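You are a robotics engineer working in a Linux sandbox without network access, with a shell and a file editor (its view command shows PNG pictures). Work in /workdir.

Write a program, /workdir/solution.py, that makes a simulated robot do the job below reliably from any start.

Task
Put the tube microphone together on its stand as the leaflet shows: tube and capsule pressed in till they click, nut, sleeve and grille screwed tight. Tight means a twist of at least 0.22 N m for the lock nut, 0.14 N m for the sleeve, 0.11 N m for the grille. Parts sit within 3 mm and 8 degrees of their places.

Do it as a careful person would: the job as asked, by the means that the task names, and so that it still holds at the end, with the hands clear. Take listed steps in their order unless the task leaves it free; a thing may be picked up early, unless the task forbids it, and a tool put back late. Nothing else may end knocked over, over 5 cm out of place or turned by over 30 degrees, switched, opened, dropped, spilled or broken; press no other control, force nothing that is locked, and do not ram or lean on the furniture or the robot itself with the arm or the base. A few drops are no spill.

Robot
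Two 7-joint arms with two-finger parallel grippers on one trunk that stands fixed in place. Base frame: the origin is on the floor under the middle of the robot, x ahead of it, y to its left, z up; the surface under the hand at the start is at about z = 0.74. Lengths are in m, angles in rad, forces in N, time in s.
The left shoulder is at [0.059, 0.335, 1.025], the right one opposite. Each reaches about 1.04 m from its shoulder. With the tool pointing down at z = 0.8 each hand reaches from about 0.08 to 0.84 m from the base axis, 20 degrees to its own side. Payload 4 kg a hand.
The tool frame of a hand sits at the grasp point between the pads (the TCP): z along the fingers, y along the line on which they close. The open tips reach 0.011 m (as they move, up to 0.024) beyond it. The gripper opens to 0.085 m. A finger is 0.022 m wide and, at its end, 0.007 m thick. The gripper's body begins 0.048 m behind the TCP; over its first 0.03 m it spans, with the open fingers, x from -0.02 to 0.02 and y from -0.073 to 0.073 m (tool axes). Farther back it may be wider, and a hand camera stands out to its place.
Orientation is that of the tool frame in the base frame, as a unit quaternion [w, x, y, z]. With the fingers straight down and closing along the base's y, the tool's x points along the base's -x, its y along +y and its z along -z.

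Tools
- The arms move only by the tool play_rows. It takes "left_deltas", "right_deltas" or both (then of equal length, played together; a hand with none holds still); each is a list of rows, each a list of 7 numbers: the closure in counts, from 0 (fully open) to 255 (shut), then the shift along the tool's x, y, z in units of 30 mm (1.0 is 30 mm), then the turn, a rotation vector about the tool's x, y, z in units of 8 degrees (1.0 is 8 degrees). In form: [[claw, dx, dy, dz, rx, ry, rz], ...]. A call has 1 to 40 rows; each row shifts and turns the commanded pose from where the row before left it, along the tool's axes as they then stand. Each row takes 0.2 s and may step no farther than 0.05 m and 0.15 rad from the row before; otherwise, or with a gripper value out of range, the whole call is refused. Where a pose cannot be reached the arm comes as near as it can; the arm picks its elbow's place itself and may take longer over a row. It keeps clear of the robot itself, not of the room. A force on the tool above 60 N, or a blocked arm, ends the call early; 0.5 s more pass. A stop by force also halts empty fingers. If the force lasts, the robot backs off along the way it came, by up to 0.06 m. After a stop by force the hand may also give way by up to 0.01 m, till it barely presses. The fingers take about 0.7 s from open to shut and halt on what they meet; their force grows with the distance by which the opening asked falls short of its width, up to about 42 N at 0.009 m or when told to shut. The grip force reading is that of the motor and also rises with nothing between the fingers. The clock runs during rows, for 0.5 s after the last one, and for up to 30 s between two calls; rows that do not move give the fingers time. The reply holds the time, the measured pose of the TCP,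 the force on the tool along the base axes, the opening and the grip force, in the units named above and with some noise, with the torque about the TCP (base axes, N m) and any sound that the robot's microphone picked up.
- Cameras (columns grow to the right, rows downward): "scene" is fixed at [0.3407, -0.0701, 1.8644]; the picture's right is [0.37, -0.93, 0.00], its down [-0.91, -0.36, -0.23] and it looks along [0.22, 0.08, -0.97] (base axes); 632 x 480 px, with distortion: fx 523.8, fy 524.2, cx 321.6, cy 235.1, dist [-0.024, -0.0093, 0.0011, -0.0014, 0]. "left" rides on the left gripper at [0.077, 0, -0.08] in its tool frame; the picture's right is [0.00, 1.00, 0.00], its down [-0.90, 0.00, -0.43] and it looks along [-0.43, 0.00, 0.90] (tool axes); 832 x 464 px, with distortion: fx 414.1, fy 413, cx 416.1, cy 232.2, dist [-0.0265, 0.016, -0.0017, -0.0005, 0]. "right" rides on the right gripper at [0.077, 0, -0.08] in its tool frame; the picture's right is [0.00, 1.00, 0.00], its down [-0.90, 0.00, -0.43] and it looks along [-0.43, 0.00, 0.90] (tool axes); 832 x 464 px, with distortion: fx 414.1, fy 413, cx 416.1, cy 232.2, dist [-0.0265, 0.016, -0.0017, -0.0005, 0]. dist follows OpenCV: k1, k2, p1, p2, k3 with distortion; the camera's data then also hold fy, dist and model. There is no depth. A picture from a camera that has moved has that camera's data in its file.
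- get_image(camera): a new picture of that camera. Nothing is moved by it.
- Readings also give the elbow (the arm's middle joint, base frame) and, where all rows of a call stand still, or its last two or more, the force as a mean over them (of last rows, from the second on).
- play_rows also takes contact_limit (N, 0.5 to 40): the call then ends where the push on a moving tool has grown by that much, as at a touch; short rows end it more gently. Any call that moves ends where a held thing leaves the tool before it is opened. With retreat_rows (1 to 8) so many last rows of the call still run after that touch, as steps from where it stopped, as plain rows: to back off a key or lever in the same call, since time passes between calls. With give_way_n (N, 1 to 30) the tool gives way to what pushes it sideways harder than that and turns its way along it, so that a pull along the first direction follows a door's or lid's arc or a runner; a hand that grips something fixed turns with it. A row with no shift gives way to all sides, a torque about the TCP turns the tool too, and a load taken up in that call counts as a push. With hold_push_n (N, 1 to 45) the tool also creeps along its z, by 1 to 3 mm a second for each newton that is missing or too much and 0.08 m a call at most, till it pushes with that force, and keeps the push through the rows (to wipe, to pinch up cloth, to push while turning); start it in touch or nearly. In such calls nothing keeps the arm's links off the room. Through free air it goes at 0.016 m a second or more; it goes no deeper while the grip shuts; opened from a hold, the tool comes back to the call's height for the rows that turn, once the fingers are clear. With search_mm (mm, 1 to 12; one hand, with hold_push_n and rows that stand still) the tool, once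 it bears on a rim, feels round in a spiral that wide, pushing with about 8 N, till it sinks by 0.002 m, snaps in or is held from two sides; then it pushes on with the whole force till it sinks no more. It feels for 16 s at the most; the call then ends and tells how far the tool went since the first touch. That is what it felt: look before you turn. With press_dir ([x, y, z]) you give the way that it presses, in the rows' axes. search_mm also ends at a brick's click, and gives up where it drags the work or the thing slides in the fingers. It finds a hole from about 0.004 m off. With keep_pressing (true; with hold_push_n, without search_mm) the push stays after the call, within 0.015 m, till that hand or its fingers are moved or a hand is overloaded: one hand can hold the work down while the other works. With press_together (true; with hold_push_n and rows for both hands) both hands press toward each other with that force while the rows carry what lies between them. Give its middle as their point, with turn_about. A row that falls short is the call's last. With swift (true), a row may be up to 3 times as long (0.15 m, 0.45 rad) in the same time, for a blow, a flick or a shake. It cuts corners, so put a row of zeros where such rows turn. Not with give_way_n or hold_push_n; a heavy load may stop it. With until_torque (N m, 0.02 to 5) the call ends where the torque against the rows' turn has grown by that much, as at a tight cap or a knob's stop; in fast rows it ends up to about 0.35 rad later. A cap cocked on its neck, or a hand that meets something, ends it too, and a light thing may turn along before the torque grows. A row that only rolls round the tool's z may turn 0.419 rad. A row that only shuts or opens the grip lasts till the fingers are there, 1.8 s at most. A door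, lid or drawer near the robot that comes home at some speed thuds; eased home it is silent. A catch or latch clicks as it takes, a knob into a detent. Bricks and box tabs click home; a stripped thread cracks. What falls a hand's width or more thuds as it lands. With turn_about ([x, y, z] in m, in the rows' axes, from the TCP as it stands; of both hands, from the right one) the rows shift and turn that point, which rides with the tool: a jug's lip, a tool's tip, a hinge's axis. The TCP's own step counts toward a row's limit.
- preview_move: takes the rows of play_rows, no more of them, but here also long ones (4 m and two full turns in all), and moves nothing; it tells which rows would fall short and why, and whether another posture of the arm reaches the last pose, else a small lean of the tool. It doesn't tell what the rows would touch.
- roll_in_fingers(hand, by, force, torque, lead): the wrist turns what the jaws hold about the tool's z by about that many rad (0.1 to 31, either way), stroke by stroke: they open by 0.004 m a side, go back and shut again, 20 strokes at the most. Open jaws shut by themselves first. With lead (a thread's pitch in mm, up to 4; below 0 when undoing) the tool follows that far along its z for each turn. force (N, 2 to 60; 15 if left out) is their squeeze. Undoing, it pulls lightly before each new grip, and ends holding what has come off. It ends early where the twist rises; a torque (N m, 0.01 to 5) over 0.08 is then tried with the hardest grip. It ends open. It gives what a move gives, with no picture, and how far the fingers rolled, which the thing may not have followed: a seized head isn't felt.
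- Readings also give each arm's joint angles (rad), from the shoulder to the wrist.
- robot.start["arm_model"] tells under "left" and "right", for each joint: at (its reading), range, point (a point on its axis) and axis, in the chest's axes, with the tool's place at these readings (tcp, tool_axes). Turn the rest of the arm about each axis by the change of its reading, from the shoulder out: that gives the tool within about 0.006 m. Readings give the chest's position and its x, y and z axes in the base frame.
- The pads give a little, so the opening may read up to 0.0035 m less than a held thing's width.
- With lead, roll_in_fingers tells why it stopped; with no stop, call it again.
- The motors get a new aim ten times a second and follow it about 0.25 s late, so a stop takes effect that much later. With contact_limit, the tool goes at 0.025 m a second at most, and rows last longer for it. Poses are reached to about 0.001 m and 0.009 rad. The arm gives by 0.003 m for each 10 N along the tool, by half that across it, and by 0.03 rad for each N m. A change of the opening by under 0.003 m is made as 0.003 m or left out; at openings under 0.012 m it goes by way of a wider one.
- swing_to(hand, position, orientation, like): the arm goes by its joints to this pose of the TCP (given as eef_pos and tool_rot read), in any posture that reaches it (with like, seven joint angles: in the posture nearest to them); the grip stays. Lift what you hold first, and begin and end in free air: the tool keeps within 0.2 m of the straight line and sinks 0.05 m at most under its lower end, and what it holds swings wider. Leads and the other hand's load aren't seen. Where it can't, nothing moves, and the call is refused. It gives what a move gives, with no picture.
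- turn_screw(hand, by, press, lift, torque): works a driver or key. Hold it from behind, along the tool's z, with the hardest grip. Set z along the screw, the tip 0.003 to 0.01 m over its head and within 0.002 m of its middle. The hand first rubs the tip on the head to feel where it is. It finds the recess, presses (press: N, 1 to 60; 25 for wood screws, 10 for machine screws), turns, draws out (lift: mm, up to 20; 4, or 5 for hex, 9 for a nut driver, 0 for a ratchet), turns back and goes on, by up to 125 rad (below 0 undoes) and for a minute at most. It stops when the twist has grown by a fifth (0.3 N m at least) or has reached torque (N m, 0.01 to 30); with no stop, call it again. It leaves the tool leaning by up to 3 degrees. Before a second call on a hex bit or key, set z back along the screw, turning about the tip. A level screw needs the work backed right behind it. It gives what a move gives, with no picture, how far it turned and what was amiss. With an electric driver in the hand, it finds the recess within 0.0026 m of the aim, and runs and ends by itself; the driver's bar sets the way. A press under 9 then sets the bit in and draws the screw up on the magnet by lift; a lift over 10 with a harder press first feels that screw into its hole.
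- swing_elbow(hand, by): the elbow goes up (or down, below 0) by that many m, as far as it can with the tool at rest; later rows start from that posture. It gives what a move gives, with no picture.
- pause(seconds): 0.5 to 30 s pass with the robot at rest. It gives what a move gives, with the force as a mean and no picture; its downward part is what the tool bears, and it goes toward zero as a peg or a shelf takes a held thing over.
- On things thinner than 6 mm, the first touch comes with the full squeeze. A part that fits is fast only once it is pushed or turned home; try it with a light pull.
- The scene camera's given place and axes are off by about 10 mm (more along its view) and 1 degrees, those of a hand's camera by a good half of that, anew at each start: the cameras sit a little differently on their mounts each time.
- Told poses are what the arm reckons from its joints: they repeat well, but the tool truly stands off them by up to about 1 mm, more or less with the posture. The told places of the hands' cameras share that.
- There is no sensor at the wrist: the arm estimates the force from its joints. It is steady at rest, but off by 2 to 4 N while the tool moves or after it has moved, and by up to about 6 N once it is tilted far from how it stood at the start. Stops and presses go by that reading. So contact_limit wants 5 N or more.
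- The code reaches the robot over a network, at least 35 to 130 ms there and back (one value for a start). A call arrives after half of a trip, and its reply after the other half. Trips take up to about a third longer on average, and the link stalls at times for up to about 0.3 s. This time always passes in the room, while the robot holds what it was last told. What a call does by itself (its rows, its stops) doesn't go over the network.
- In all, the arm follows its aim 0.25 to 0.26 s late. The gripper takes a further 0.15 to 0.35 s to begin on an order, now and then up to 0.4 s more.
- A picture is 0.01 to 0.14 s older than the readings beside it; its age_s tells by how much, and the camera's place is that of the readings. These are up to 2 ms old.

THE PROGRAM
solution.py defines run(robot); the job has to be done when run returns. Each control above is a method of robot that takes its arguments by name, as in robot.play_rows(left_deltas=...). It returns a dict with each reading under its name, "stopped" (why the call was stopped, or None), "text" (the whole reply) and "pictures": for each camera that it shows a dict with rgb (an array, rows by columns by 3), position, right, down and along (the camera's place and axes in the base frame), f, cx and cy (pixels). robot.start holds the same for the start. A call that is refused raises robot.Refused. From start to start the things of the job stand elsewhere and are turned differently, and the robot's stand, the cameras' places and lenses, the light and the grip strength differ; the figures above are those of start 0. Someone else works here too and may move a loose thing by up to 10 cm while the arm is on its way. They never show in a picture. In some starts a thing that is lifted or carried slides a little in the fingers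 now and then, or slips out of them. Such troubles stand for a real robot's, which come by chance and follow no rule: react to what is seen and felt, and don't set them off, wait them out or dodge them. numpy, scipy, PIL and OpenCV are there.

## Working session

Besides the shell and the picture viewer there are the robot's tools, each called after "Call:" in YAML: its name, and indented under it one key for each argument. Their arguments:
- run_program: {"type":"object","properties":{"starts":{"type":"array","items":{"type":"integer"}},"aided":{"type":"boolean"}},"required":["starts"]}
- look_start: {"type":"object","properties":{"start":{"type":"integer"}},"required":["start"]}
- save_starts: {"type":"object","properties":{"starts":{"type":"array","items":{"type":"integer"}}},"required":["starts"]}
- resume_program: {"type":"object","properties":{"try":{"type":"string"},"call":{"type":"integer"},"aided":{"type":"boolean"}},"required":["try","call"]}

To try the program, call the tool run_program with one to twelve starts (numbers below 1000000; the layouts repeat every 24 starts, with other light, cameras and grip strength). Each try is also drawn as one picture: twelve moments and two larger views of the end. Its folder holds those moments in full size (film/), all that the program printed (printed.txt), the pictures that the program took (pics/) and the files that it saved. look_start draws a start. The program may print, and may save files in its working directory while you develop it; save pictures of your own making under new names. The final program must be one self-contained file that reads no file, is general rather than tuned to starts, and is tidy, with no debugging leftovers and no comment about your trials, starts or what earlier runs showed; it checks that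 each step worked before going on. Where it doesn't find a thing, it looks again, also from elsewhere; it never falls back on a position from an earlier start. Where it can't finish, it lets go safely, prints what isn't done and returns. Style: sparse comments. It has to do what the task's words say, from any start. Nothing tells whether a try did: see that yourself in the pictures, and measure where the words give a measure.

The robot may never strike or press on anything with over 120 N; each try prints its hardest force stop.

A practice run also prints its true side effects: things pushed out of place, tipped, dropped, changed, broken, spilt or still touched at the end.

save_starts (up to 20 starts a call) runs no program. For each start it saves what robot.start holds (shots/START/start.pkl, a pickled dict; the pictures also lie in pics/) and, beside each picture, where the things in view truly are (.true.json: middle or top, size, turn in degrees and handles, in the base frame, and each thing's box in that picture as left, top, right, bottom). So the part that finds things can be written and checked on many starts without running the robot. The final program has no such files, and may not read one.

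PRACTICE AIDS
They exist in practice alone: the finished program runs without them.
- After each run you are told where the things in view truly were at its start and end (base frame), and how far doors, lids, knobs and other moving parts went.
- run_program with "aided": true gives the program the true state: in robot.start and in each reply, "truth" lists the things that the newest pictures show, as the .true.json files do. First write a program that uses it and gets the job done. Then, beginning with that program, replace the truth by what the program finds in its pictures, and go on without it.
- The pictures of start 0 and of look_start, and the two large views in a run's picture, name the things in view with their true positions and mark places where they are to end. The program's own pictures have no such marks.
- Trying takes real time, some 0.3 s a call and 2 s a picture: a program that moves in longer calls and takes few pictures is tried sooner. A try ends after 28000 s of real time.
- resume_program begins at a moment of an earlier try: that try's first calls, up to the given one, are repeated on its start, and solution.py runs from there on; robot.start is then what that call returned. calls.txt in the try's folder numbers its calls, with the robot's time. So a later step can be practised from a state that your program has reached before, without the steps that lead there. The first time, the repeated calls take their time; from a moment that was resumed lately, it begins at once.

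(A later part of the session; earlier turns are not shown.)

View /workdir/pics/a.png

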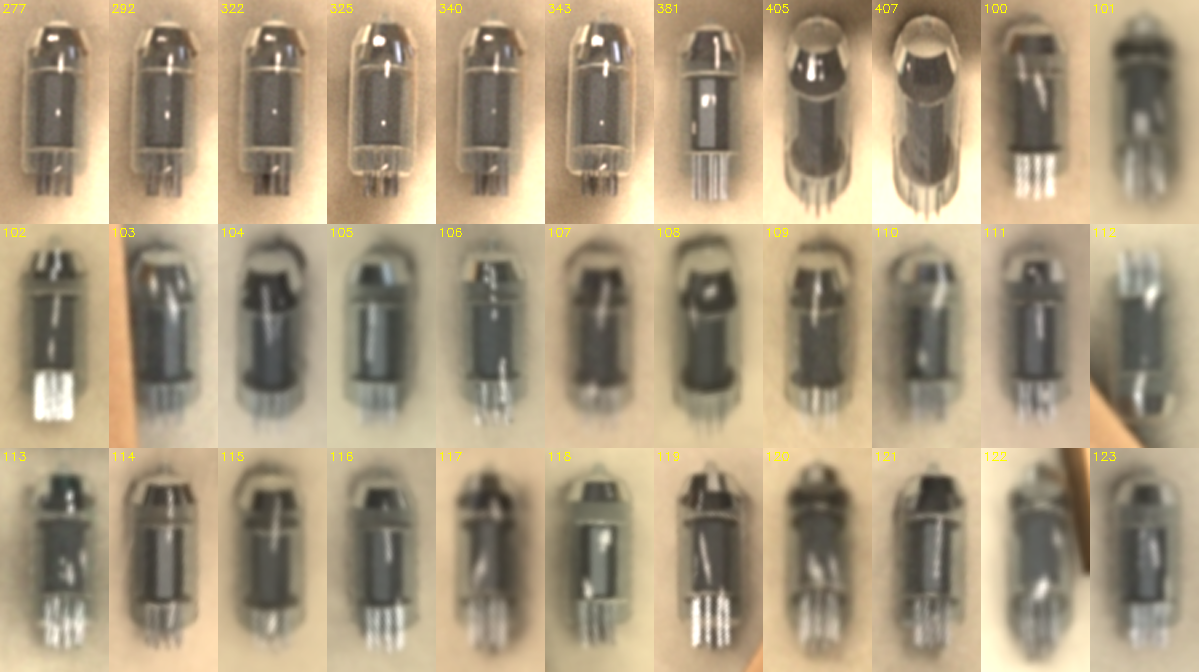

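```bash
cd /workdir && ls && ls src dev && wc -l src/* && cat src/10_geom.py src/20_shapes.py
```

```text
dev
pics
runs
shots
solution.py
src
start0
tab.py
dev:
ba0.py
ba1.py
base0.py
build.py
common.py
dims.py
exp1.py
exp2.py
exp3.py
exp4.py
exp5.py
exp6.py
exp7.py
fitdims.py
found_100.pkl
found_101.pkl
found_102.pkl
found_103.pkl
found_104.pkl
found_105.pkl
found_106.pkl
found_107.pkl
found_108.pkl
found_109.pkl
found_110.pkl
found_111.pkl
found_112.pkl
found_113.pkl
found_114.pkl
found_115.pkl
found_116.pkl
found_117.pkl
found_118.pkl
found_119.pkl
found_120.pkl
found_121.pkl
found_122.pkl
found_123.pkl
full.py
kin0.py
lg.py
mont.py
names.py
ov.py
ovs.py
prof.py
rect.py
seeds.py
sub.py
sv.py
sv_truth.pkl
t1.py
t10.py
t11.py
t12.py
t13.py
t14.py
t2.py
t3.py
t4.py
t5.py
t6.py
t7.py
t8.py
t9.py
t_cal.py
t_ik.py
t_truth.py
truth.py
wrap.py

src:
10_geom.py
20_shapes.py
30_vision.py
35_find.py
40_arm.py
50_plan.py
55_scout.py
60_job.py
  128 src/10_geom.py
  162 src/20_shapes.py
  230 src/30_vision.py
  116 src/35_find.py
  365 src/40_arm.py
  329 src/50_plan.py
  225 src/55_scout.py
  379 src/60_job.py
 1934 total
"""Puts the tube microphone together on its stand, in the order of the leaflet."""
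import copy
import itertools

import cv2
import numpy as np
from scipy.spatial.transform import Rotation

MM = 0.001
DEG = np.pi / 180
TABLE = 0.74
HANDS = ("left", "right")
X, Y, Z = np.eye(3)


class Trouble(Exception):
    """A step did not go as planned."""


# ---------------------------------------------------------------- geometry

def norm(v):
    return np.linalg.norm(v, axis=-1)


def unit(v):
    v = np.asarray(v, float)
    return v / np.maximum(norm(v)[..., None], 1e-12)


def turn(vector):
    return Rotation.from_rotvec(vector).as_matrix()


def turn_of(matrix):
    return Rotation.from_matrix(matrix).as_rotvec()


def frame(place=(0, 0, 0), axes=np.eye(3)):
    pose = np.eye(4)
    pose[:3, :3], pose[:3, 3] = axes, place
    return pose


def spin(axis, angle):
    return frame(axes=turn(axis * angle))


def inv(pose):
    return frame(-pose[:3, :3].T @ pose[:3, 3], pose[:3, :3].T)


def apply(pose, points):
    return np.asarray(points) @ pose[:3, :3].T + pose[:3, 3]


def shifted(pose, by):
    return frame(pose[:3, 3] + by, pose[:3, :3])


def apart(a, b):
    """Distance and angle between two poses."""
    return norm(a[:3, 3] - b[:3, 3]), norm(turn_of(a[:3, :3].T @ b[:3, :3]))


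def nudge(step):
    return frame(step[:3], turn(step[3:]))


def part_way(a, b, share):
    change = inv(a) @ b
    return a @ nudge(share * np.r_[change[:3, 3], turn_of(change[:3, :3])])


def heading(v):
    return np.arctan2(v[1], v[0])


class Solids:
    """Boxes and cylinders; a row holds the middle, the axes, the half sizes and whether it is round."""

    def __init__(self, rows=()):
        self.rows = np.reshape(rows, (-1, 16))
        self.middle, self.half = self.rows[:, :3], self.rows[:, 12:15]
        self.axes, self.round = self.rows[:, 3:12].reshape(-1, 3, 3), self.rows[:, 15] > 0

    @staticmethod
    def one(pose, half, is_round=False):
        return Solids(np.r_[pose[:3, 3], pose[:3, :3].ravel(), half, is_round])

    def __add__(self, other):
        return Solids(np.vstack([self.rows, other.rows]))

    def at(self, pose):
        return Solids(np.c_[apply(pose, self.middle), (pose[:3, :3] @ self.axes).reshape(-1, 9), self.rows[:, 12:]])

    def local(self, points):
        return (points[None] - self.middle[:, None]) @ self.axes

    def distance(self, points):
        flat = points.reshape(-1, 3)
        best = np.full(len(flat), 1.0)
        for middle, axes, half, is_round in zip(self.middle, self.axes, self.half, self.round):
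            q = np.abs((flat - middle) @ axes)
            if is_round:
                q[:, 0], q[:, 1] = np.hypot(q[:, 0], q[:, 1]), -1
            q -= half
            out = np.maximum(q, 0)
            deep = np.minimum(np.maximum(np.maximum(q[:, 0], q[:, 1]), q[:, 2]), 0)
            best = np.minimum(best, np.sqrt(np.einsum("ij,ij->i", out, out)) + deep)
        return best.reshape(points.shape[:-1])

    def hide(self, points, eye, grow=0.0):
        """Which points have a solid between them and the eye."""
        if not len(self.rows) or not len(points):
            return np.zeros(len(points), bool)
        start = self.local(points)
        way = self.local(eye[None]) - start + 1e-12
        half = np.maximum(self.half + grow, 1e-5)[:, None]
        t0, t1 = (-half - start) / way, (half - start) / way
        enter, leave = np.minimum(t0, t1).max(2), np.maximum(t0, t1).min(2)
        a, b = (way[..., :2] ** 2).sum(2), (way * start)[..., :2].sum(2)
        root = b * b - a * ((start[..., :2] ** 2).sum(2) - half[..., 0] ** 2)
        width = np.sqrt(np.maximum(root, 0))
        enter = np.where(self.round[:, None], np.maximum(enter, (-b - width) / a), enter)
        leave = np.where(self.round[:, None], np.minimum(leave, (-b + width) / a), leave)
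        return (np.maximum(enter, 0) < np.minimum(leave, 1)).any(0)


# ---------------------------------------------------------------- shapes of the things (sizes in mm)

class Shape:
    """Sharp edges, curved skin, coloured spots and solids of a thing in its own frame."""

    def __init__(self, step=2.0):
        self.step = step
        self.edges, self.skin, self.spots = np.zeros((0, 6)), np.zeros((0, 6)), np.zeros((0, 7))
        self.solids, self.hull = Solids(), Solids()

    def _add(self, name, points, ways, at, *extra):
        rows = np.c_[apply(at, points.reshape(-1, 3) * MM), ways.reshape(-1, 3) @ at[:3, :3].T]
        rows = np.c_[rows, np.tile(extra, (len(rows), 1))]
        setattr(self, name, np.vstack([getattr(self, name), rows]))
        return self

    def join(self, other, at):
        for name in ("edges", "skin", "spots"):
            rows = getattr(other, name)
            rows = np.c_[apply(at, rows[:, :3]), rows[:, 3:6] @ at[:3, :3].T, rows[:, 6:]]
            setattr(self, name, np.vstack([getattr(self, name), rows]))
        self.solids += other.solids.at(at)
        self.hull += other.hull.at(at)
        return self

    def _along(self, a, b, step=None):
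        a, b = np.array(a, float), np.array(b, float)
        count = max(1, round(norm(b - a) / (step or self.step)))
        return a + (np.arange(count)[:, None] + 0.5) / count * (b - a)

    def _round(self, count):
        angle = np.arange(count) * 2 * np.pi / count
        return np.c_[np.cos(angle), np.sin(angle), np.zeros(count)]

    def solid(self, middle, half, is_round=False, at=np.eye(4), opaque=True):
        piece = Solids.one(at @ frame(np.array(middle) * MM), np.array(half) * MM, is_round)
        self.hull += piece
        if opaque:
            self.solids += piece
        return self

    def circle(self, r, z, at=np.eye(4)):
        out = self._round(max(12, round(2 * np.pi * r / self.step)))
        return self._add("edges", out * r + Z * z, np.cross(Z, out), at)

    def line(self, *corners, at=np.eye(4)):
        for a, b in zip(corners, corners[1:]):
            points = self._along(a, b)
            self._add("edges", points, np.tile(unit(np.subtract(b, a)), (len(points), 1)), at)
        return self

    def rectangle(self, x0, x1, y, z, at=np.eye(4)):
        return self.line((x0, -y, z), (x1, -y, z), (x1, y, z), (x0, y, z), (x0, -y, z), at=at)

    def turned(self, *profile, at=np.eye(4), colour=None, outline=True):
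        """The surface swept by a profile of (r, z) points that runs with the outside to its right."""
        for a, b in zip(profile, profile[1:]):
            dr, dz = unit(np.subtract(b, a))
            for r, z in self._along(a, b) if outline and abs(dz) > 0.05 else ():
                out = self._round(60)
                self._add("skin", out * r + Z * z, out * dz - Z * dr, at)
            for r, z in self._along(a, b, 2 * self.step) if colour is not None else ():
                out = self._round(max(4, round(np.pi * r / self.step)))
                self._add("spots", out * r + Z * z, out * dz - Z * dr, at, colour)
        return self

    def rod(self, r, z0, z1, at=np.eye(4), colour=None, rims=(0, 1), opaque=True):
        for k in rims:
            self.circle(r, (z0, z1)[k], at)
        self.turned((r, z0), (r, z1), at=at, colour=colour)
        return self.solid((0, 0, (z0 + z1) / 2), (r, r, (z1 - z0) / 2), True, at, opaque)

    def face(self, r0, r1, z, colour, at=np.eye(4)):
        """A flat ring; it faces up where r0 > r1."""
        return self.turned((r0, z), (r1, z), at=at, colour=colour)

    def block(self, x0, x1, y, z0, z1, at=np.eye(4), colour=None):
        self.rectangle(x0, x1, y, z0, at).rectangle(x0, x1, y, z1, at)
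        for a, b in itertools.product((x0, x1), (-y, y)):
            self.line((a, b, z0), (a, b, z1), at=at)
        if colour is not None:
            for a in self._along([x0], [x1], 2 * self.step)[:, 0]:
                points = self._along((a, -y, z1), (a, y, z1), 2 * self.step)
                self._add("spots", points, np.tile(Z, (len(points), 1)), at, colour)
        return self.solid(((x0 + x1) / 2, 0, (z0 + z1) / 2), ((x1 - x0) / 2, y, (z1 - z0) / 2), at=at)

    def bend(self, r, z, radius, first, last, at=np.eye(4), colour=None):
        """A rounded rim: an arc about (r, z), swept round the axis."""
        angle = np.linspace(first, last, round((last - first) / 9) + 1) * DEG
        count = max(24, round(2 * np.pi * (r + radius) / self.step))
        out = self._round(count)
        for k, a in enumerate(angle):
            normal = (out * np.cos(a) + Z * np.sin(a)) @ turn(Z * k * 2.4)
            self._add("skin", (out * r + Z * z) @ turn(Z * k * 2.4) + normal * radius, normal, at)
        profile = np.c_[r + radius * np.cos(angle), z + radius * np.sin(angle)][::5]
        return self.turned(*profile, at=at, colour=colour, outline=False)


def beside(x):
    return frame((x * MM, 0, 0))


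BLACK, GREY, BRASS, TEAL, RED, WOOD, PALE, BARE = range(8)
POST, SOCKET, DISC = 65, -61, 13
SCREEN = frame((0, 0, 0.1657), turn(Y * 90 * DEG))
BOARD = spin(Y, -63 * DEG)

SHAPES = {
    "base": Shape(2.5).rod(89.8, 1.5, 9.3, beside(DISC))
    .turned((86, 12), (0, 16), at=beside(DISC), colour=BLACK, outline=False)
    .solid((DISC, 0, 6), (87.5, 87.5, 6), True).solid((DISC, 0, 8), (84, 84, 8), True, opaque=False)
    .rod(15.1, 16.2, 24.6).rod(6.15, 25, 33.7, rims=(1,))
    .rod(10, 14.5, 36, beside(POST)).block(POST - 5, POST + 5, 5, 36, 45.4).rod(3.6, 45.4, 56, beside(POST), rims=(1,))
    .block(SOCKET - 7.7, SOCKET + 7.7, 11.7, 15.3, 39).rectangle(SOCKET - 3.6, SOCKET + 3.6, 6.7, 39),
    "ring": Shape(1.5).rod(14.35, 0.4, 8.9, colour=RED).circle(7.4, 9.8).circle(7.4, 0.2)
    .face(14, 7.4, 10, RED).face(7.4, 14, 0, RED).solid((0, 0, 5), (13, 13, 5), True),
    "mount": Shape().rod(26.8, 0, 25.2, colour=BLACK).circle(25.2, 25.2).face(26, 0, 25.2, BLACK).face(0, 26, 0, BLACK)
    .bend(41.8, 2.7, 2.8, -180, 180, colour=BLACK).solid((0, 0, 4.5), (45, 45, 4.5), True, opaque=False)
    .block(POST - 12.7, POST + 12.7, 12.8, 0, 11.5, colour=BLACK).rectangle(POST - 5.9, POST + 5.9, 5.9, 11.5)
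    .rectangle(POST - 5.9, POST + 5.9, 5.9, 0).block(41, POST - 12.7, 6.7, 0, 11.5),
    "nut": Shape(1.5).rod(13.9, 0.5, 16, rims=(0,)).circle(13.05, 17.7).face(12, 0, 17.7, PALE)
    .solid((0, 0, 16.5), (13, 13, 1.2), True),
    "body": Shape().rod(23.05, 1.55, 29.45).rod(23.05, 29.45, 33.1, colour=BLACK, rims=(1,))
    .rod(23.05, 33.1, 35.55, rims=(1,)).rod(19.6, 37.2, 43.5, colour=BRASS, rims=(0,)).circle(18.15, 45.5)
    .circle(6.85, 45.5).face(18, 7, 46, BRASS).solid((0, 0, 22.7), (17.5, 17.5, 22.7), True),
    "tube": Shape(1.2).rod(5.2, 0, 14, rims=(), opaque=False).rod(10.45, 9, 43.2, rims=(0,), opaque=False)
    .rod(6.05, 14.6, 38.6, colour=GREY, rims=()).rod(8.9, 14.15, 15.1, rims=()).rod(8.9, 38.15, 39.1, rims=())
    .circle(8.9, 14.65).circle(8.9, 38.6).turned((10, 44.8), (7.9, 51.7), colour=GREY).circle(10, 44.8).circle(7.9, 51.7)
    .solid((0, 0, 45.8), (9.4, 9.4, 1), True).solid((0, 0, 48.2), (7.9, 7.9, 3.5), True)
    .solid((0, 0, 51), (7, 7, 6), True, opaque=False),
    "sleeve": Shape().rod(22.95, 0.1, 76.95, colour=TEAL).circle(20.3, 0).rod(19.8, 78.2, 84.2, colour=BRASS, rims=(0,))
    .circle(18.2, 86).circle(4.85, 86).face(18, 5, 86, BRASS).solid((0, 0, 82), (17.5, 17.5, 4), True),
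    "capsule": Shape(1.2).rod(3.7, 0.5, 6, rims=(0,)).rod(11.95, 7.95, 19.65, colour=BRASS)
    .rod(11.95, 19.65, 22.4, rims=(1,)).rod(11.95, 22.4, 27.6, colour=BRASS, rims=(1,)).circle(10.9, 29).circle(9.77, 29)
    .face(4, 11, 6, BRASS).face(11, 0, 29, BRASS).solid((0, 0, 17.5), (10.6, 10.6, 11.5), True),
    "grille": Shape().rod(23, 0.1, 12.2).circle(20.3, 0.1).rod(22.7, 12.2, 39.7, colour=GREY, rims=())
    .bend(4.5, 39.7, 18.2, 0, 90, colour=GREY).solid((0, 0, 46), (17, 17, 7), True)
    .solid((0, 0, 50), (14, 14, 8), True, opaque=False),
    "filter": Shape(3).block(-3, 3, 6.1, 0, 41).rod(6.2, 41, 120, colour=BLACK, rims=(0,))
    .bend(42.9, 0, 4.1, -180, 180, SCREEN).face(40, 0, 0, BLACK, SCREEN).face(0, 40, 0, BLACK, SCREEN)
    .solid((0, 0, 0), (44, 44, 1), True, SCREEN).solid((0, 0, 0), (47, 47, 4), True, SCREEN, opaque=False),
    "holder": Shape(4).block(-175, 35, 35, 0, 24, colour=WOOD).circle(6.8, 24, beside(-148))
    .circle(4.7, 24, beside(-85)),
    "leaflet": Shape(8).block(0, 297, 210, -4, 0, BOARD, PALE).solid((148.5, 0, -86), (148.5, 210, 86), at=BOARD),
}


def fingertip(width):
    """How far the tips reach beyond the TCP at an opening."""
    return 0.05715 * np.sqrt(1 - ((width / 2 - 0.005) / 0.05715) ** 2) - 0.0322


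def pads(width):
    """The edges of the finger pads in the tool frame."""
    shape, tip = Shape(1.5), fingertip(width) / MM
    for side in (1, -1):
        inner, outer, root = side * (width / MM / 2 + 0.3), side * (width / MM / 2 + 6.7), tip - 37.5
        shape.line((11, outer, tip - 16), (11, outer, tip - 5)).line((11, inner, root), (11, outer, root))
        shape.line((-11, inner, root + 3), (-11, inner, tip - 5)).line((-6, inner, tip), (6, inner, tip))
    return shape
```

```bash
cd /workdir && cat src/30_vision.py src/35_find.py
```

```text
# ---------------------------------------------------------------- seeing

def lookup(image, uv):
    uv = np.asarray(uv, np.float32)
    flat = uv.reshape(-1, 2)
    padded = np.zeros(((len(flat) // 1000 + 1) * 1000, 2), np.float32)
    padded[:len(flat)] = flat
    values = cv2.remap(image, padded.reshape(-1, 1000, 2), None, cv2.INTER_LINEAR)
    return values.reshape(len(padded), -1)[:len(flat)].reshape(uv.shape[:-1] + image.shape[2:])


def blur(image, sigma):
    return cv2.GaussianBlur(image, (0, 0), sigma)


def gradients(image):
    gx, gy = (cv2.Sobel(image, cv2.CV_32F, k, 1 - k, scale=1 / 8) for k in (1, 0))
    return (gx * gx).mean(2), (gy * gy).mean(2), (gx * gy).mean(2)


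def doubled(normal):
    return np.c_[normal[:, 0] ** 2 - normal[:, 1] ** 2, 2 * normal[:, 0] * normal[:, 1]]


def ramp(value, low, high):
    return np.clip((value - low) / (high - low), 0, 1)


def paints(rgb, table):
    """How much each pixel looks like each of the colours, going by its ratio to the table's."""
    ratio = np.log((rgb + 4) / (table + 4))
    light, red, yellow = ratio.mean(2), ratio[..., 0] - ratio[..., 1], ratio[..., 1] - ratio[..., 2]
    plain = ramp(np.abs(red), 0.2, 0.12) * ramp(yellow, 0.3, 0.15)
    cool, glare = ramp(red + 2 * yellow, -0.06, -0.13), ramp(light, 0.3, 0.45)
    maps = {
        BLACK: plain * ramp(light, -0.45, -0.7),
        GREY: plain * np.maximum(ramp(light, -0.35, -0.6), cool) * ramp(light, -1.7, -1.3),
        BRASS: np.maximum(ramp(yellow, 0.25, 0.45) * ramp(red, 0.45, 0.3), glare * 0.7),
        TEAL: ramp(red, -0.15, -0.28),
        RED: ramp(red, 0.3, 0.45),
        WOOD: ramp(np.abs(red - 0.21), 0.12, 0.07) * ramp(np.abs(yellow - 0.22), 0.16, 0.1) * ramp(light, -1, -0.7),
        PALE: np.maximum(plain * cool * ramp(light, -0.9, -0.6), glare),
        BARE: ramp(np.hypot(red, yellow), 0.08, 0.04) * ramp(light, -0.9, -0.6) * (1 - glare),
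    }
    return [(255 * maps[colour]).astype(np.uint8) for colour in sorted(maps)]


class View:
    """A picture with its camera's pose and maps of its sharp edges and its colours."""

    def __init__(self, picture, mount=np.eye(4), blockers=Solids(), table=None):
        axes = np.array([picture["right"], picture["down"], picture["along"]]).T
        self.told = frame(picture["position"], turn(turn_of(axes)))
        self.tool, self.mount, self.blockers, self.table = self.told @ inv(CAMERA), mount, blockers, table
        self.focal = np.array([picture["f"], picture.get("fy", picture["f"])])
        self.centre = np.array([picture["cx"], picture["cy"]])
        self.lens = np.array(picture.get("dist", np.zeros(5)), float)
        self.rgb = blur(picture["rgb"].astype(np.float32), 0.7)
        self.size = np.array(self.rgb.shape[1::-1])
        xx, yy, xy = gradients(self.rgb)
        broad = gradients(blur(self.rgb, 2.5))
        self.noise = max(float(np.median(np.sqrt(xx + yy))), 0.3)
        sharp = np.maximum(np.sqrt(xx + yy) - np.sqrt(broad[0] + broad[1]), 0)
        self.edgy = sharp ** 2 / (sharp ** 2 + (2 * self.noise + 0.6) ** 2)
        # Edge directions as doubled angles, so that light-dark and dark-light count alike.
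        self.field = np.dstack([xx - yy, 2 * xy]) * (self.edgy / (xx + yy + 1e-6))[..., None]
        self.blurred, self.paints = {0: self.field}, None

    @property
    def pose(self):
        return self.told @ self.mount

    def soft_field(self, sigma):
        if sigma not in self.blurred:
            self.blurred[sigma] = blur(self.field, sigma) * np.hypot(1, sigma / 1.2).astype(np.float32)
        return self.blurred[sigma]

    def table_colour(self):
        points = table_points(0.02, TABLE)
        return np.median(lookup(self.rgb, self.pixels(points[self.visible(points, Solids(), Solids())])), 0)

    def looks_like(self, colour, points):
        self.paints = self.paints or paints(self.rgb, self.table)
        return lookup(self.paints[colour], self.pixels(points)) / np.float32(255)

    def pixels(self, points):
        q = apply(inv(self.pose), points)
        a, b = (q[..., k] / np.maximum(q[..., 2], 1e-3) for k in (0, 1))
        k1, k2, p1, p2 = self.lens[:4]
        rr = np.minimum(a * a + b * b, 2)
        gain = 1 + k1 * rr + k2 * rr * rr
        return np.stack([a * gain + 2 * p1 * a * b + p2 * (rr + 2 * a * a),
                         b * gain + p1 * (rr + 2 * b * b) + 2 * p2 * a * b], -1) * self.focal + self.centre

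    def inside(self, uv, border=4):
        return ((uv > border) & (uv < self.size - border)).all(-1)

    def visible(self, points, own, others, margin=-0.2 * MM):
        eye = self.pose[:3, 3]
        keep = np.flatnonzero(self.inside(self.pixels(points)))
        for solids, grow in ((own, -0.4 * MM), (self.blockers, 1.0 * MM), (others, margin)):
            keep = keep[~solids.hide(points[keep], eye, grow)]
        return keep

    def outline(self, shape, pose, others=Solids()):
        """Visible edge points of a shape: place, pixel, normal in the picture and pixels moved per metre."""
        eye = apply(inv(pose), self.pose[:3, 3])
        sight = unit(shape.edges[:, :3] - eye)
        across = np.cross(shape.edges[:, 3:], sight)
        grazed = np.abs((unit(shape.skin[:, :3] - eye) * shape.skin[:, 3:]).sum(1)) < 0.055
        rows = np.vstack([np.c_[shape.edges[:, :3], unit(across)][norm(across) > 0.15], shape.skin[grazed]])
        points = apply(pose, rows[:, :3])
        keep = self.visible(points, shape.solids.at(pose), others)
        points, normal = points[keep], rows[keep, 3:] @ pose[:3, :3].T
        uv = self.pixels(points)
        slope = np.stack([self.pixels(points + 1e-5 * axis) - uv for axis in (X, Y, Z)], 1) / 1e-5
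        run = np.einsum("ni,nik->nk", np.cross(normal, points - self.pose[:3, 3]), slope)
        return points, uv, unit(run[:, ::-1] * [1, -1]), slope

    def nearest_edges(self, uv, normal, reach):
        """Signed distance in pixels to the likeliest edge along each normal, and how much it counts."""
        steps = np.arange(-np.ceil(reach * 2) - 3, np.ceil(reach * 2) + 4) / 2
        line = uv[:, None] + steps[:, None] * normal[:, None]
        side = normal[:, None, ::-1] * [1, -1]
        profile = sum(lookup(self.rgb, line + k * side) for k in (-1, 0, 1)) / 3
        rise = np.sqrt(((profile[:, 2:] - profile[:, :-2]) ** 2).mean(2))
        before, here, after = rise[:, :-2], rise[:, 1:-1], rise[:, 2:]
        where = steps[2:-2] + 0.25 * (before - after) / np.minimum(before - 2 * here + after, -1e-6)
        agree = np.maximum((lookup(self.field, line[:, 2:-2]) * doubled(normal)[:, None]).sum(2), 0) ** 2
        agree *= (here >= before) & (here > after)
        best = (agree * np.sqrt(here) * np.exp(-(steps[2:-2] / reach) ** 2)).argmax(1)
        rows = np.arange(len(uv))
        return np.clip(where[rows, best], -reach - 1, reach + 1), agree[rows, best]


def edge_terms(view, shape, pose, others, reach):
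    """Edge misfits of a shape in a view, their weights, the points, and how a point's shift changes its misfit."""
    points, uv, normal, slope = view.outline(shape, pose, others)
    misfit, weight = view.nearest_edges(uv, normal, reach)
    weight = weight / (1 + (misfit / (0.6 * reach)) ** 2) ** 2
    return misfit, weight, points, np.einsum("nik,nk->ni", slope, normal)


def levers(points, pull, about):
    """Change of each misfit for a shift along, and a turn about, the axes of a frame."""
    return np.c_[pull @ about[:3, :3], np.cross(points - about[:3, 3], pull) @ about[:3, :3]]


def refine(shape, pose, views, spread, about=None, others=Solids(), reaches=(3, 2, 2, 1.5, 1.5)):
    """Fits a pose to the edges. spread tells how far it may be off along and about the axes of a frame."""
    about = frame(pose[:3, 3]) if about is None else about
    spread = np.asarray(spread, float)
    first, step, support = inv(about) @ pose, np.zeros(6), 0.0
    for reach in reaches:
        terms = [edge_terms(view, shape, pose, others, reach) for view in views]
        misfit, weight, points, pull = (np.concatenate(column) for column in zip(*terms))
        lever = levers(points, pull, about @ frame(step[:3] * spread[:3])) * spread
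        step += np.linalg.solve((lever.T * weight) @ lever + np.eye(6), (lever.T * weight) @ misfit - step)
        pose = about @ nudge(step * spread) @ first
        support = weight.sum() / (len(weight) + 10)
    return pose, support


def grid(reach, step, axes=(X, Y)):
    line = np.arange(-round(reach / step), round(reach / step) + 1) * step
    return np.array(list(itertools.product(line, repeat=len(axes)))) @ np.array(axes)


def sample(count, most):
    """At most so many evenly spread indices, and how many each stands for."""
    return np.linspace(0, count - 1, min(most, count)).astype(int), max(count / most, 1)


def edge_scores(view, shape, pose, shifts, others, sigma, most=160):
    """For each shift of the pose, how well the picture's edges agree with the shape's, summed; and their count."""
    points, _, normal, _ = view.outline(shape, pose, others)
    pick, share = sample(len(points), most)
    found = lookup(view.soft_field(sigma), view.pixels(points[pick] + shifts[:, None]))
    return np.einsum("snk,nk->s", found, doubled(normal[pick])) * share, len(points)


def seek(shape, poses, views, shifts, others=Solids(), sigma=1.5, most=160):
    """The best of the poses with the best of the shifts, and its score."""
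    scores = []
    for pose in poses:
        sums, counts = zip(*(edge_scores(view, shape, pose, shifts, others, sigma, most) for view in views))
        scores.append(sum(sums) / (sum(counts) + 10))
    k, j = np.unravel_index(np.argmax(scores), (len(poses), len(shifts)))
    return shifted(poses[k], shifts[j]), scores[k][j]


def turned_about(pose, point, angles):
    return [frame(point) @ spin(Z, angle) @ frame(-point) @ pose for angle in angles]


def calibrate(views, base):
    """How a hand's camera truly sits, from its views of the open fingers and of the stand base."""
    shape, fingers = SHAPES["base"], pads(OPEN)
    views, bare = ([copy.copy(view) for view in views] for _ in range(2))
    for view in bare:
        view.blockers = Solids()
    shifts = (grid(16 * MM, 1.6 * MM)[:, None] + grid(28 * MM, 2 * MM, (Z,))).reshape(-1, 3)
    scores = sum(edge_scores(view, fingers, view.tool, -shifts @ view.pose[:3, :3].T, Solids(), 3)[0] for view in bare)
    mount = views[0].mount @ frame(shifts[scores.argmax()])
    spread = np.r_[0.02, 0.02, 0.001, 2e-4, 2e-4, 0.2, 0.008, 0.008, 0.008, 0.012, 0.012, 0.012]
    for k, reach in enumerate((8, 5, 0, 8, 6, 4, 3, 2, 2, 1.5, 1.5)):
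        for view in views + bare:
            view.mount = mount
        if not reach:
            base = seek(shape, [base], views, grid(0.036, 0.002), sigma=4)[0]
            middle = apply(base, X * DISC * MM)
            base = seek(shape, turned_about(base, middle, np.arange(120) * 3 * DEG), views, grid(0.002, 0.002),
                        sigma=3, most=600)[0]
            continue
        normal = np.eye(12)
        right = np.r_[0, 0, TABLE - base[2, 3], np.cross(base[:3, 2], Z)[:2], 0, -mount[:3, 3], -turn_of(mount[:3, :3])]
        right, agreeing, count = right / spread, 0, 10
        for view, thing, pose in [(v, fingers, v.tool) for v in bare] + [(v, shape, base) for v in views if k > 1]:
            misfit, weight, points, pull = edge_terms(view, thing, pose, Solids(), reach)
            if thing is shape:
                agreeing, count = agreeing + weight.sum(), count + len(weight)
            else:
                weight = weight / len(views)
            lever = np.c_[levers(points, pull, frame(base[:3, 3])) * (thing is shape), -levers(points, pull, view.pose)]
            lever *= spread
            normal, right = normal + (lever.T * weight) @ lever, right + (lever.T * weight) @ misfit
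        step = np.linalg.solve(normal, right) * spread
        base, mount = frame(base[:3, 3] + step[:3], turn(step[3:6]) @ base[:3, :3]), mount @ nudge(step[6:])
    return mount, base, agreeing / count


# ---------------------------------------------------------------- finding things on the table

def table_points(step, height):
    x, y = np.meshgrid(np.arange(0.27, 1.0, step), np.arange(-0.47, 0.68, step), indexing="ij")
    return np.stack([x, y, np.full_like(x, height)], -1).reshape(-1, 3)


def blobs(colour, radius, height, views, screens, count=4):
    """The places on the table where the views agree best on a patch of a colour."""
    step = float(np.clip(radius / 3, 0.004, 0.012))
    points = table_points(step, TABLE + height)
    found = [view.looks_like(colour, points) for view in views]
    live = np.flatnonzero(np.max(found, 0) > 0.3)
    total, seen = np.zeros(len(points)), np.full(len(points), 0.3)
    for view, values in zip(views, found):
        eye = view.pose[:3, 3]
        behind = eye + (points[live] - eye) * (eye[2] - TABLE) / (eye[2] - TABLE - height)
        keep = live[view.visible(behind, Solids(), screens, 5 * MM)]
        total[keep] += values[keep]
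        seen[keep] += 1
    evidence = blur(((total / seen) ** 2).reshape(len(np.unique(points[:, 0])), -1), 0.6 * radius / step).ravel()
    places = []
    while len(places) < count and evidence.max() > 0.02:
        places.append(points[evidence.argmax()])
        evidence[norm(points - places[-1]) < 1.5 * radius + 0.01] = 0
    return places


def colour_scores(view, shape, pose, shifts, others, most=120):
    """For each shift of the pose, how many of the shape's visible spots have their colour; and their count."""
    spots = shape.spots[dot(unit(apply(inv(pose), view.pose[:3, 3]) - shape.spots[:, :3]), shape.spots[:, 3:6]) > 0.25]
    pick, share = sample(len(spots), most)
    spots = spots[pick]
    points = apply(pose, spots[:, :3])
    keep = view.visible(points, shape.solids.at(pose), others)
    total = np.zeros(len(shifts))
    for colour in np.unique(spots[keep, 6]):
        total += view.looks_like(int(colour), points[keep][spots[keep, 6] == colour] + shifts[:, None]).sum(1)
    return total * share, len(keep) * share


def colour_match(shape, pose, views, others, shifts=np.zeros((1, 3))):
    sums, counts = zip(*(colour_scores(view, shape, pose, shifts, others) for view in views))
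    return (sum(sums) + 1) / (sum(counts) + 4)


def absent(shape, pose, views, others):
    """Whether the views have a thing's place in plain sight, without its colours."""
    sums, counts = zip(*(colour_scores(view, shape, pose, np.zeros((1, 3)), others) for view in views))
    return sum(counts) > 20 and sum(sums)[0] < 0.3 * sum(counts)


def extent(shape):
    """The middle of a shape and how far it reaches from there."""
    points = np.vstack([shape.edges, shape.skin])[:, :3]
    middle = (points.min(0) + points.max(0)) / 2
    return middle, norm(points - middle).max()


def yaws(pose, point, reach, step):
    return turned_about(pose, point, grid(reach, step, [[1.0]])[:, 0]) if reach else [pose]


class Sighting:
    """A pose of a thing, and how well the edges and the colours in the pictures agree with it."""

    def __init__(self, pose, support, colour):
        self.pose, self.support, self.colour = pose, support, colour
        self.credible = support > 0.11 and support * colour > 0.08


def best_of(sightings):
    return max(sightings, key=lambda sighting: sighting.support * sighting.colour)


def settle(shape, pose, views, others, swing, reach=5 * MM, tilt=1e-4, rise=5e-4):
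    """Fits a thing that rests near a pose."""
    middle, size = extent(shape)
    poses = yaws(pose, apply(pose, middle), swing, min(4 * MM / size, 7 * DEG))
    pose = seek(shape, poses, views, grid(reach, max(reach / 5, MM)), others, sigma=max(reach / (3 * MM), 1.5))[0]
    spread = (0.004, 0.004, rise, tilt, tilt, 0.08 if swing else 1e-4)
    pose, support = refine(shape, pose, views, spread, frame(apply(pose, middle)), others)
    return Sighting(pose, support, colour_match(shape, pose, views, others)[0])


def hunt(shape, rests, views, others, hulls, colour, patch):
    """Looks all over the table for a thing in one of its rest poses; rests pairs each with whether its turn counts."""
    middle, size = extent(shape)
    height = np.mean([apply(rest, shape.spots[:, :3])[:, 2] for rest, _ in rests])
    found, core = [Sighting(None, 0, 0)], (shape.spots[::5, :3] + middle) / 2
    for place in blobs(colour, patch, min(height, 0.03), views, others):
        near = [view for view in views if view.inside(view.pixels(place), -40)] or views
        for rest, turns in rests:
            centred = shifted(rest, np.r_[place[:2] - apply(rest, middle)[:2], TABLE])
            tried = []
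            for pose in turned_about(centred, place, ROUND if turns else [0]):
                for reach in (0.6 * size, 0.15 * size):
                    shifts = grid(reach, reach / 4)
                    match = colour_match(shape, pose, near, others, shifts)
                    pose = shifted(pose, shifts[(match - 0.2 * norm(shifts)).argmax()])
                tried.append((match.max(), pose))
            best = max(match for match, _ in tried)
            if best < max(0.3, 0.7 * best_of(found).colour):
                continue
            step, scored = 0.02 * size + 0.5 * MM, []
            for match, pose in tried:
                if match > 0.8 * best:
                    poses = yaws(pose, apply(pose, middle), 5 * DEG if turns and size > 0.05 else 0, 5 * DEG)
                    pose, score = seek(shape, poses, near, grid((12 if size > 0.2 else 6) * step, step), others, 1.5 + 10 * size)
                    scored.append((score * match, pose))
            scored.sort(key=lambda row: -row[0])
            sightings = [settle(shape, pose, near, others, 7 * DEG * turns) for _, pose in scored[:3]]
            found += [sighting for sighting in sightings if hulls.distance(apply(sighting.pose, core)).min() > 0]
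    return best_of(found)
```

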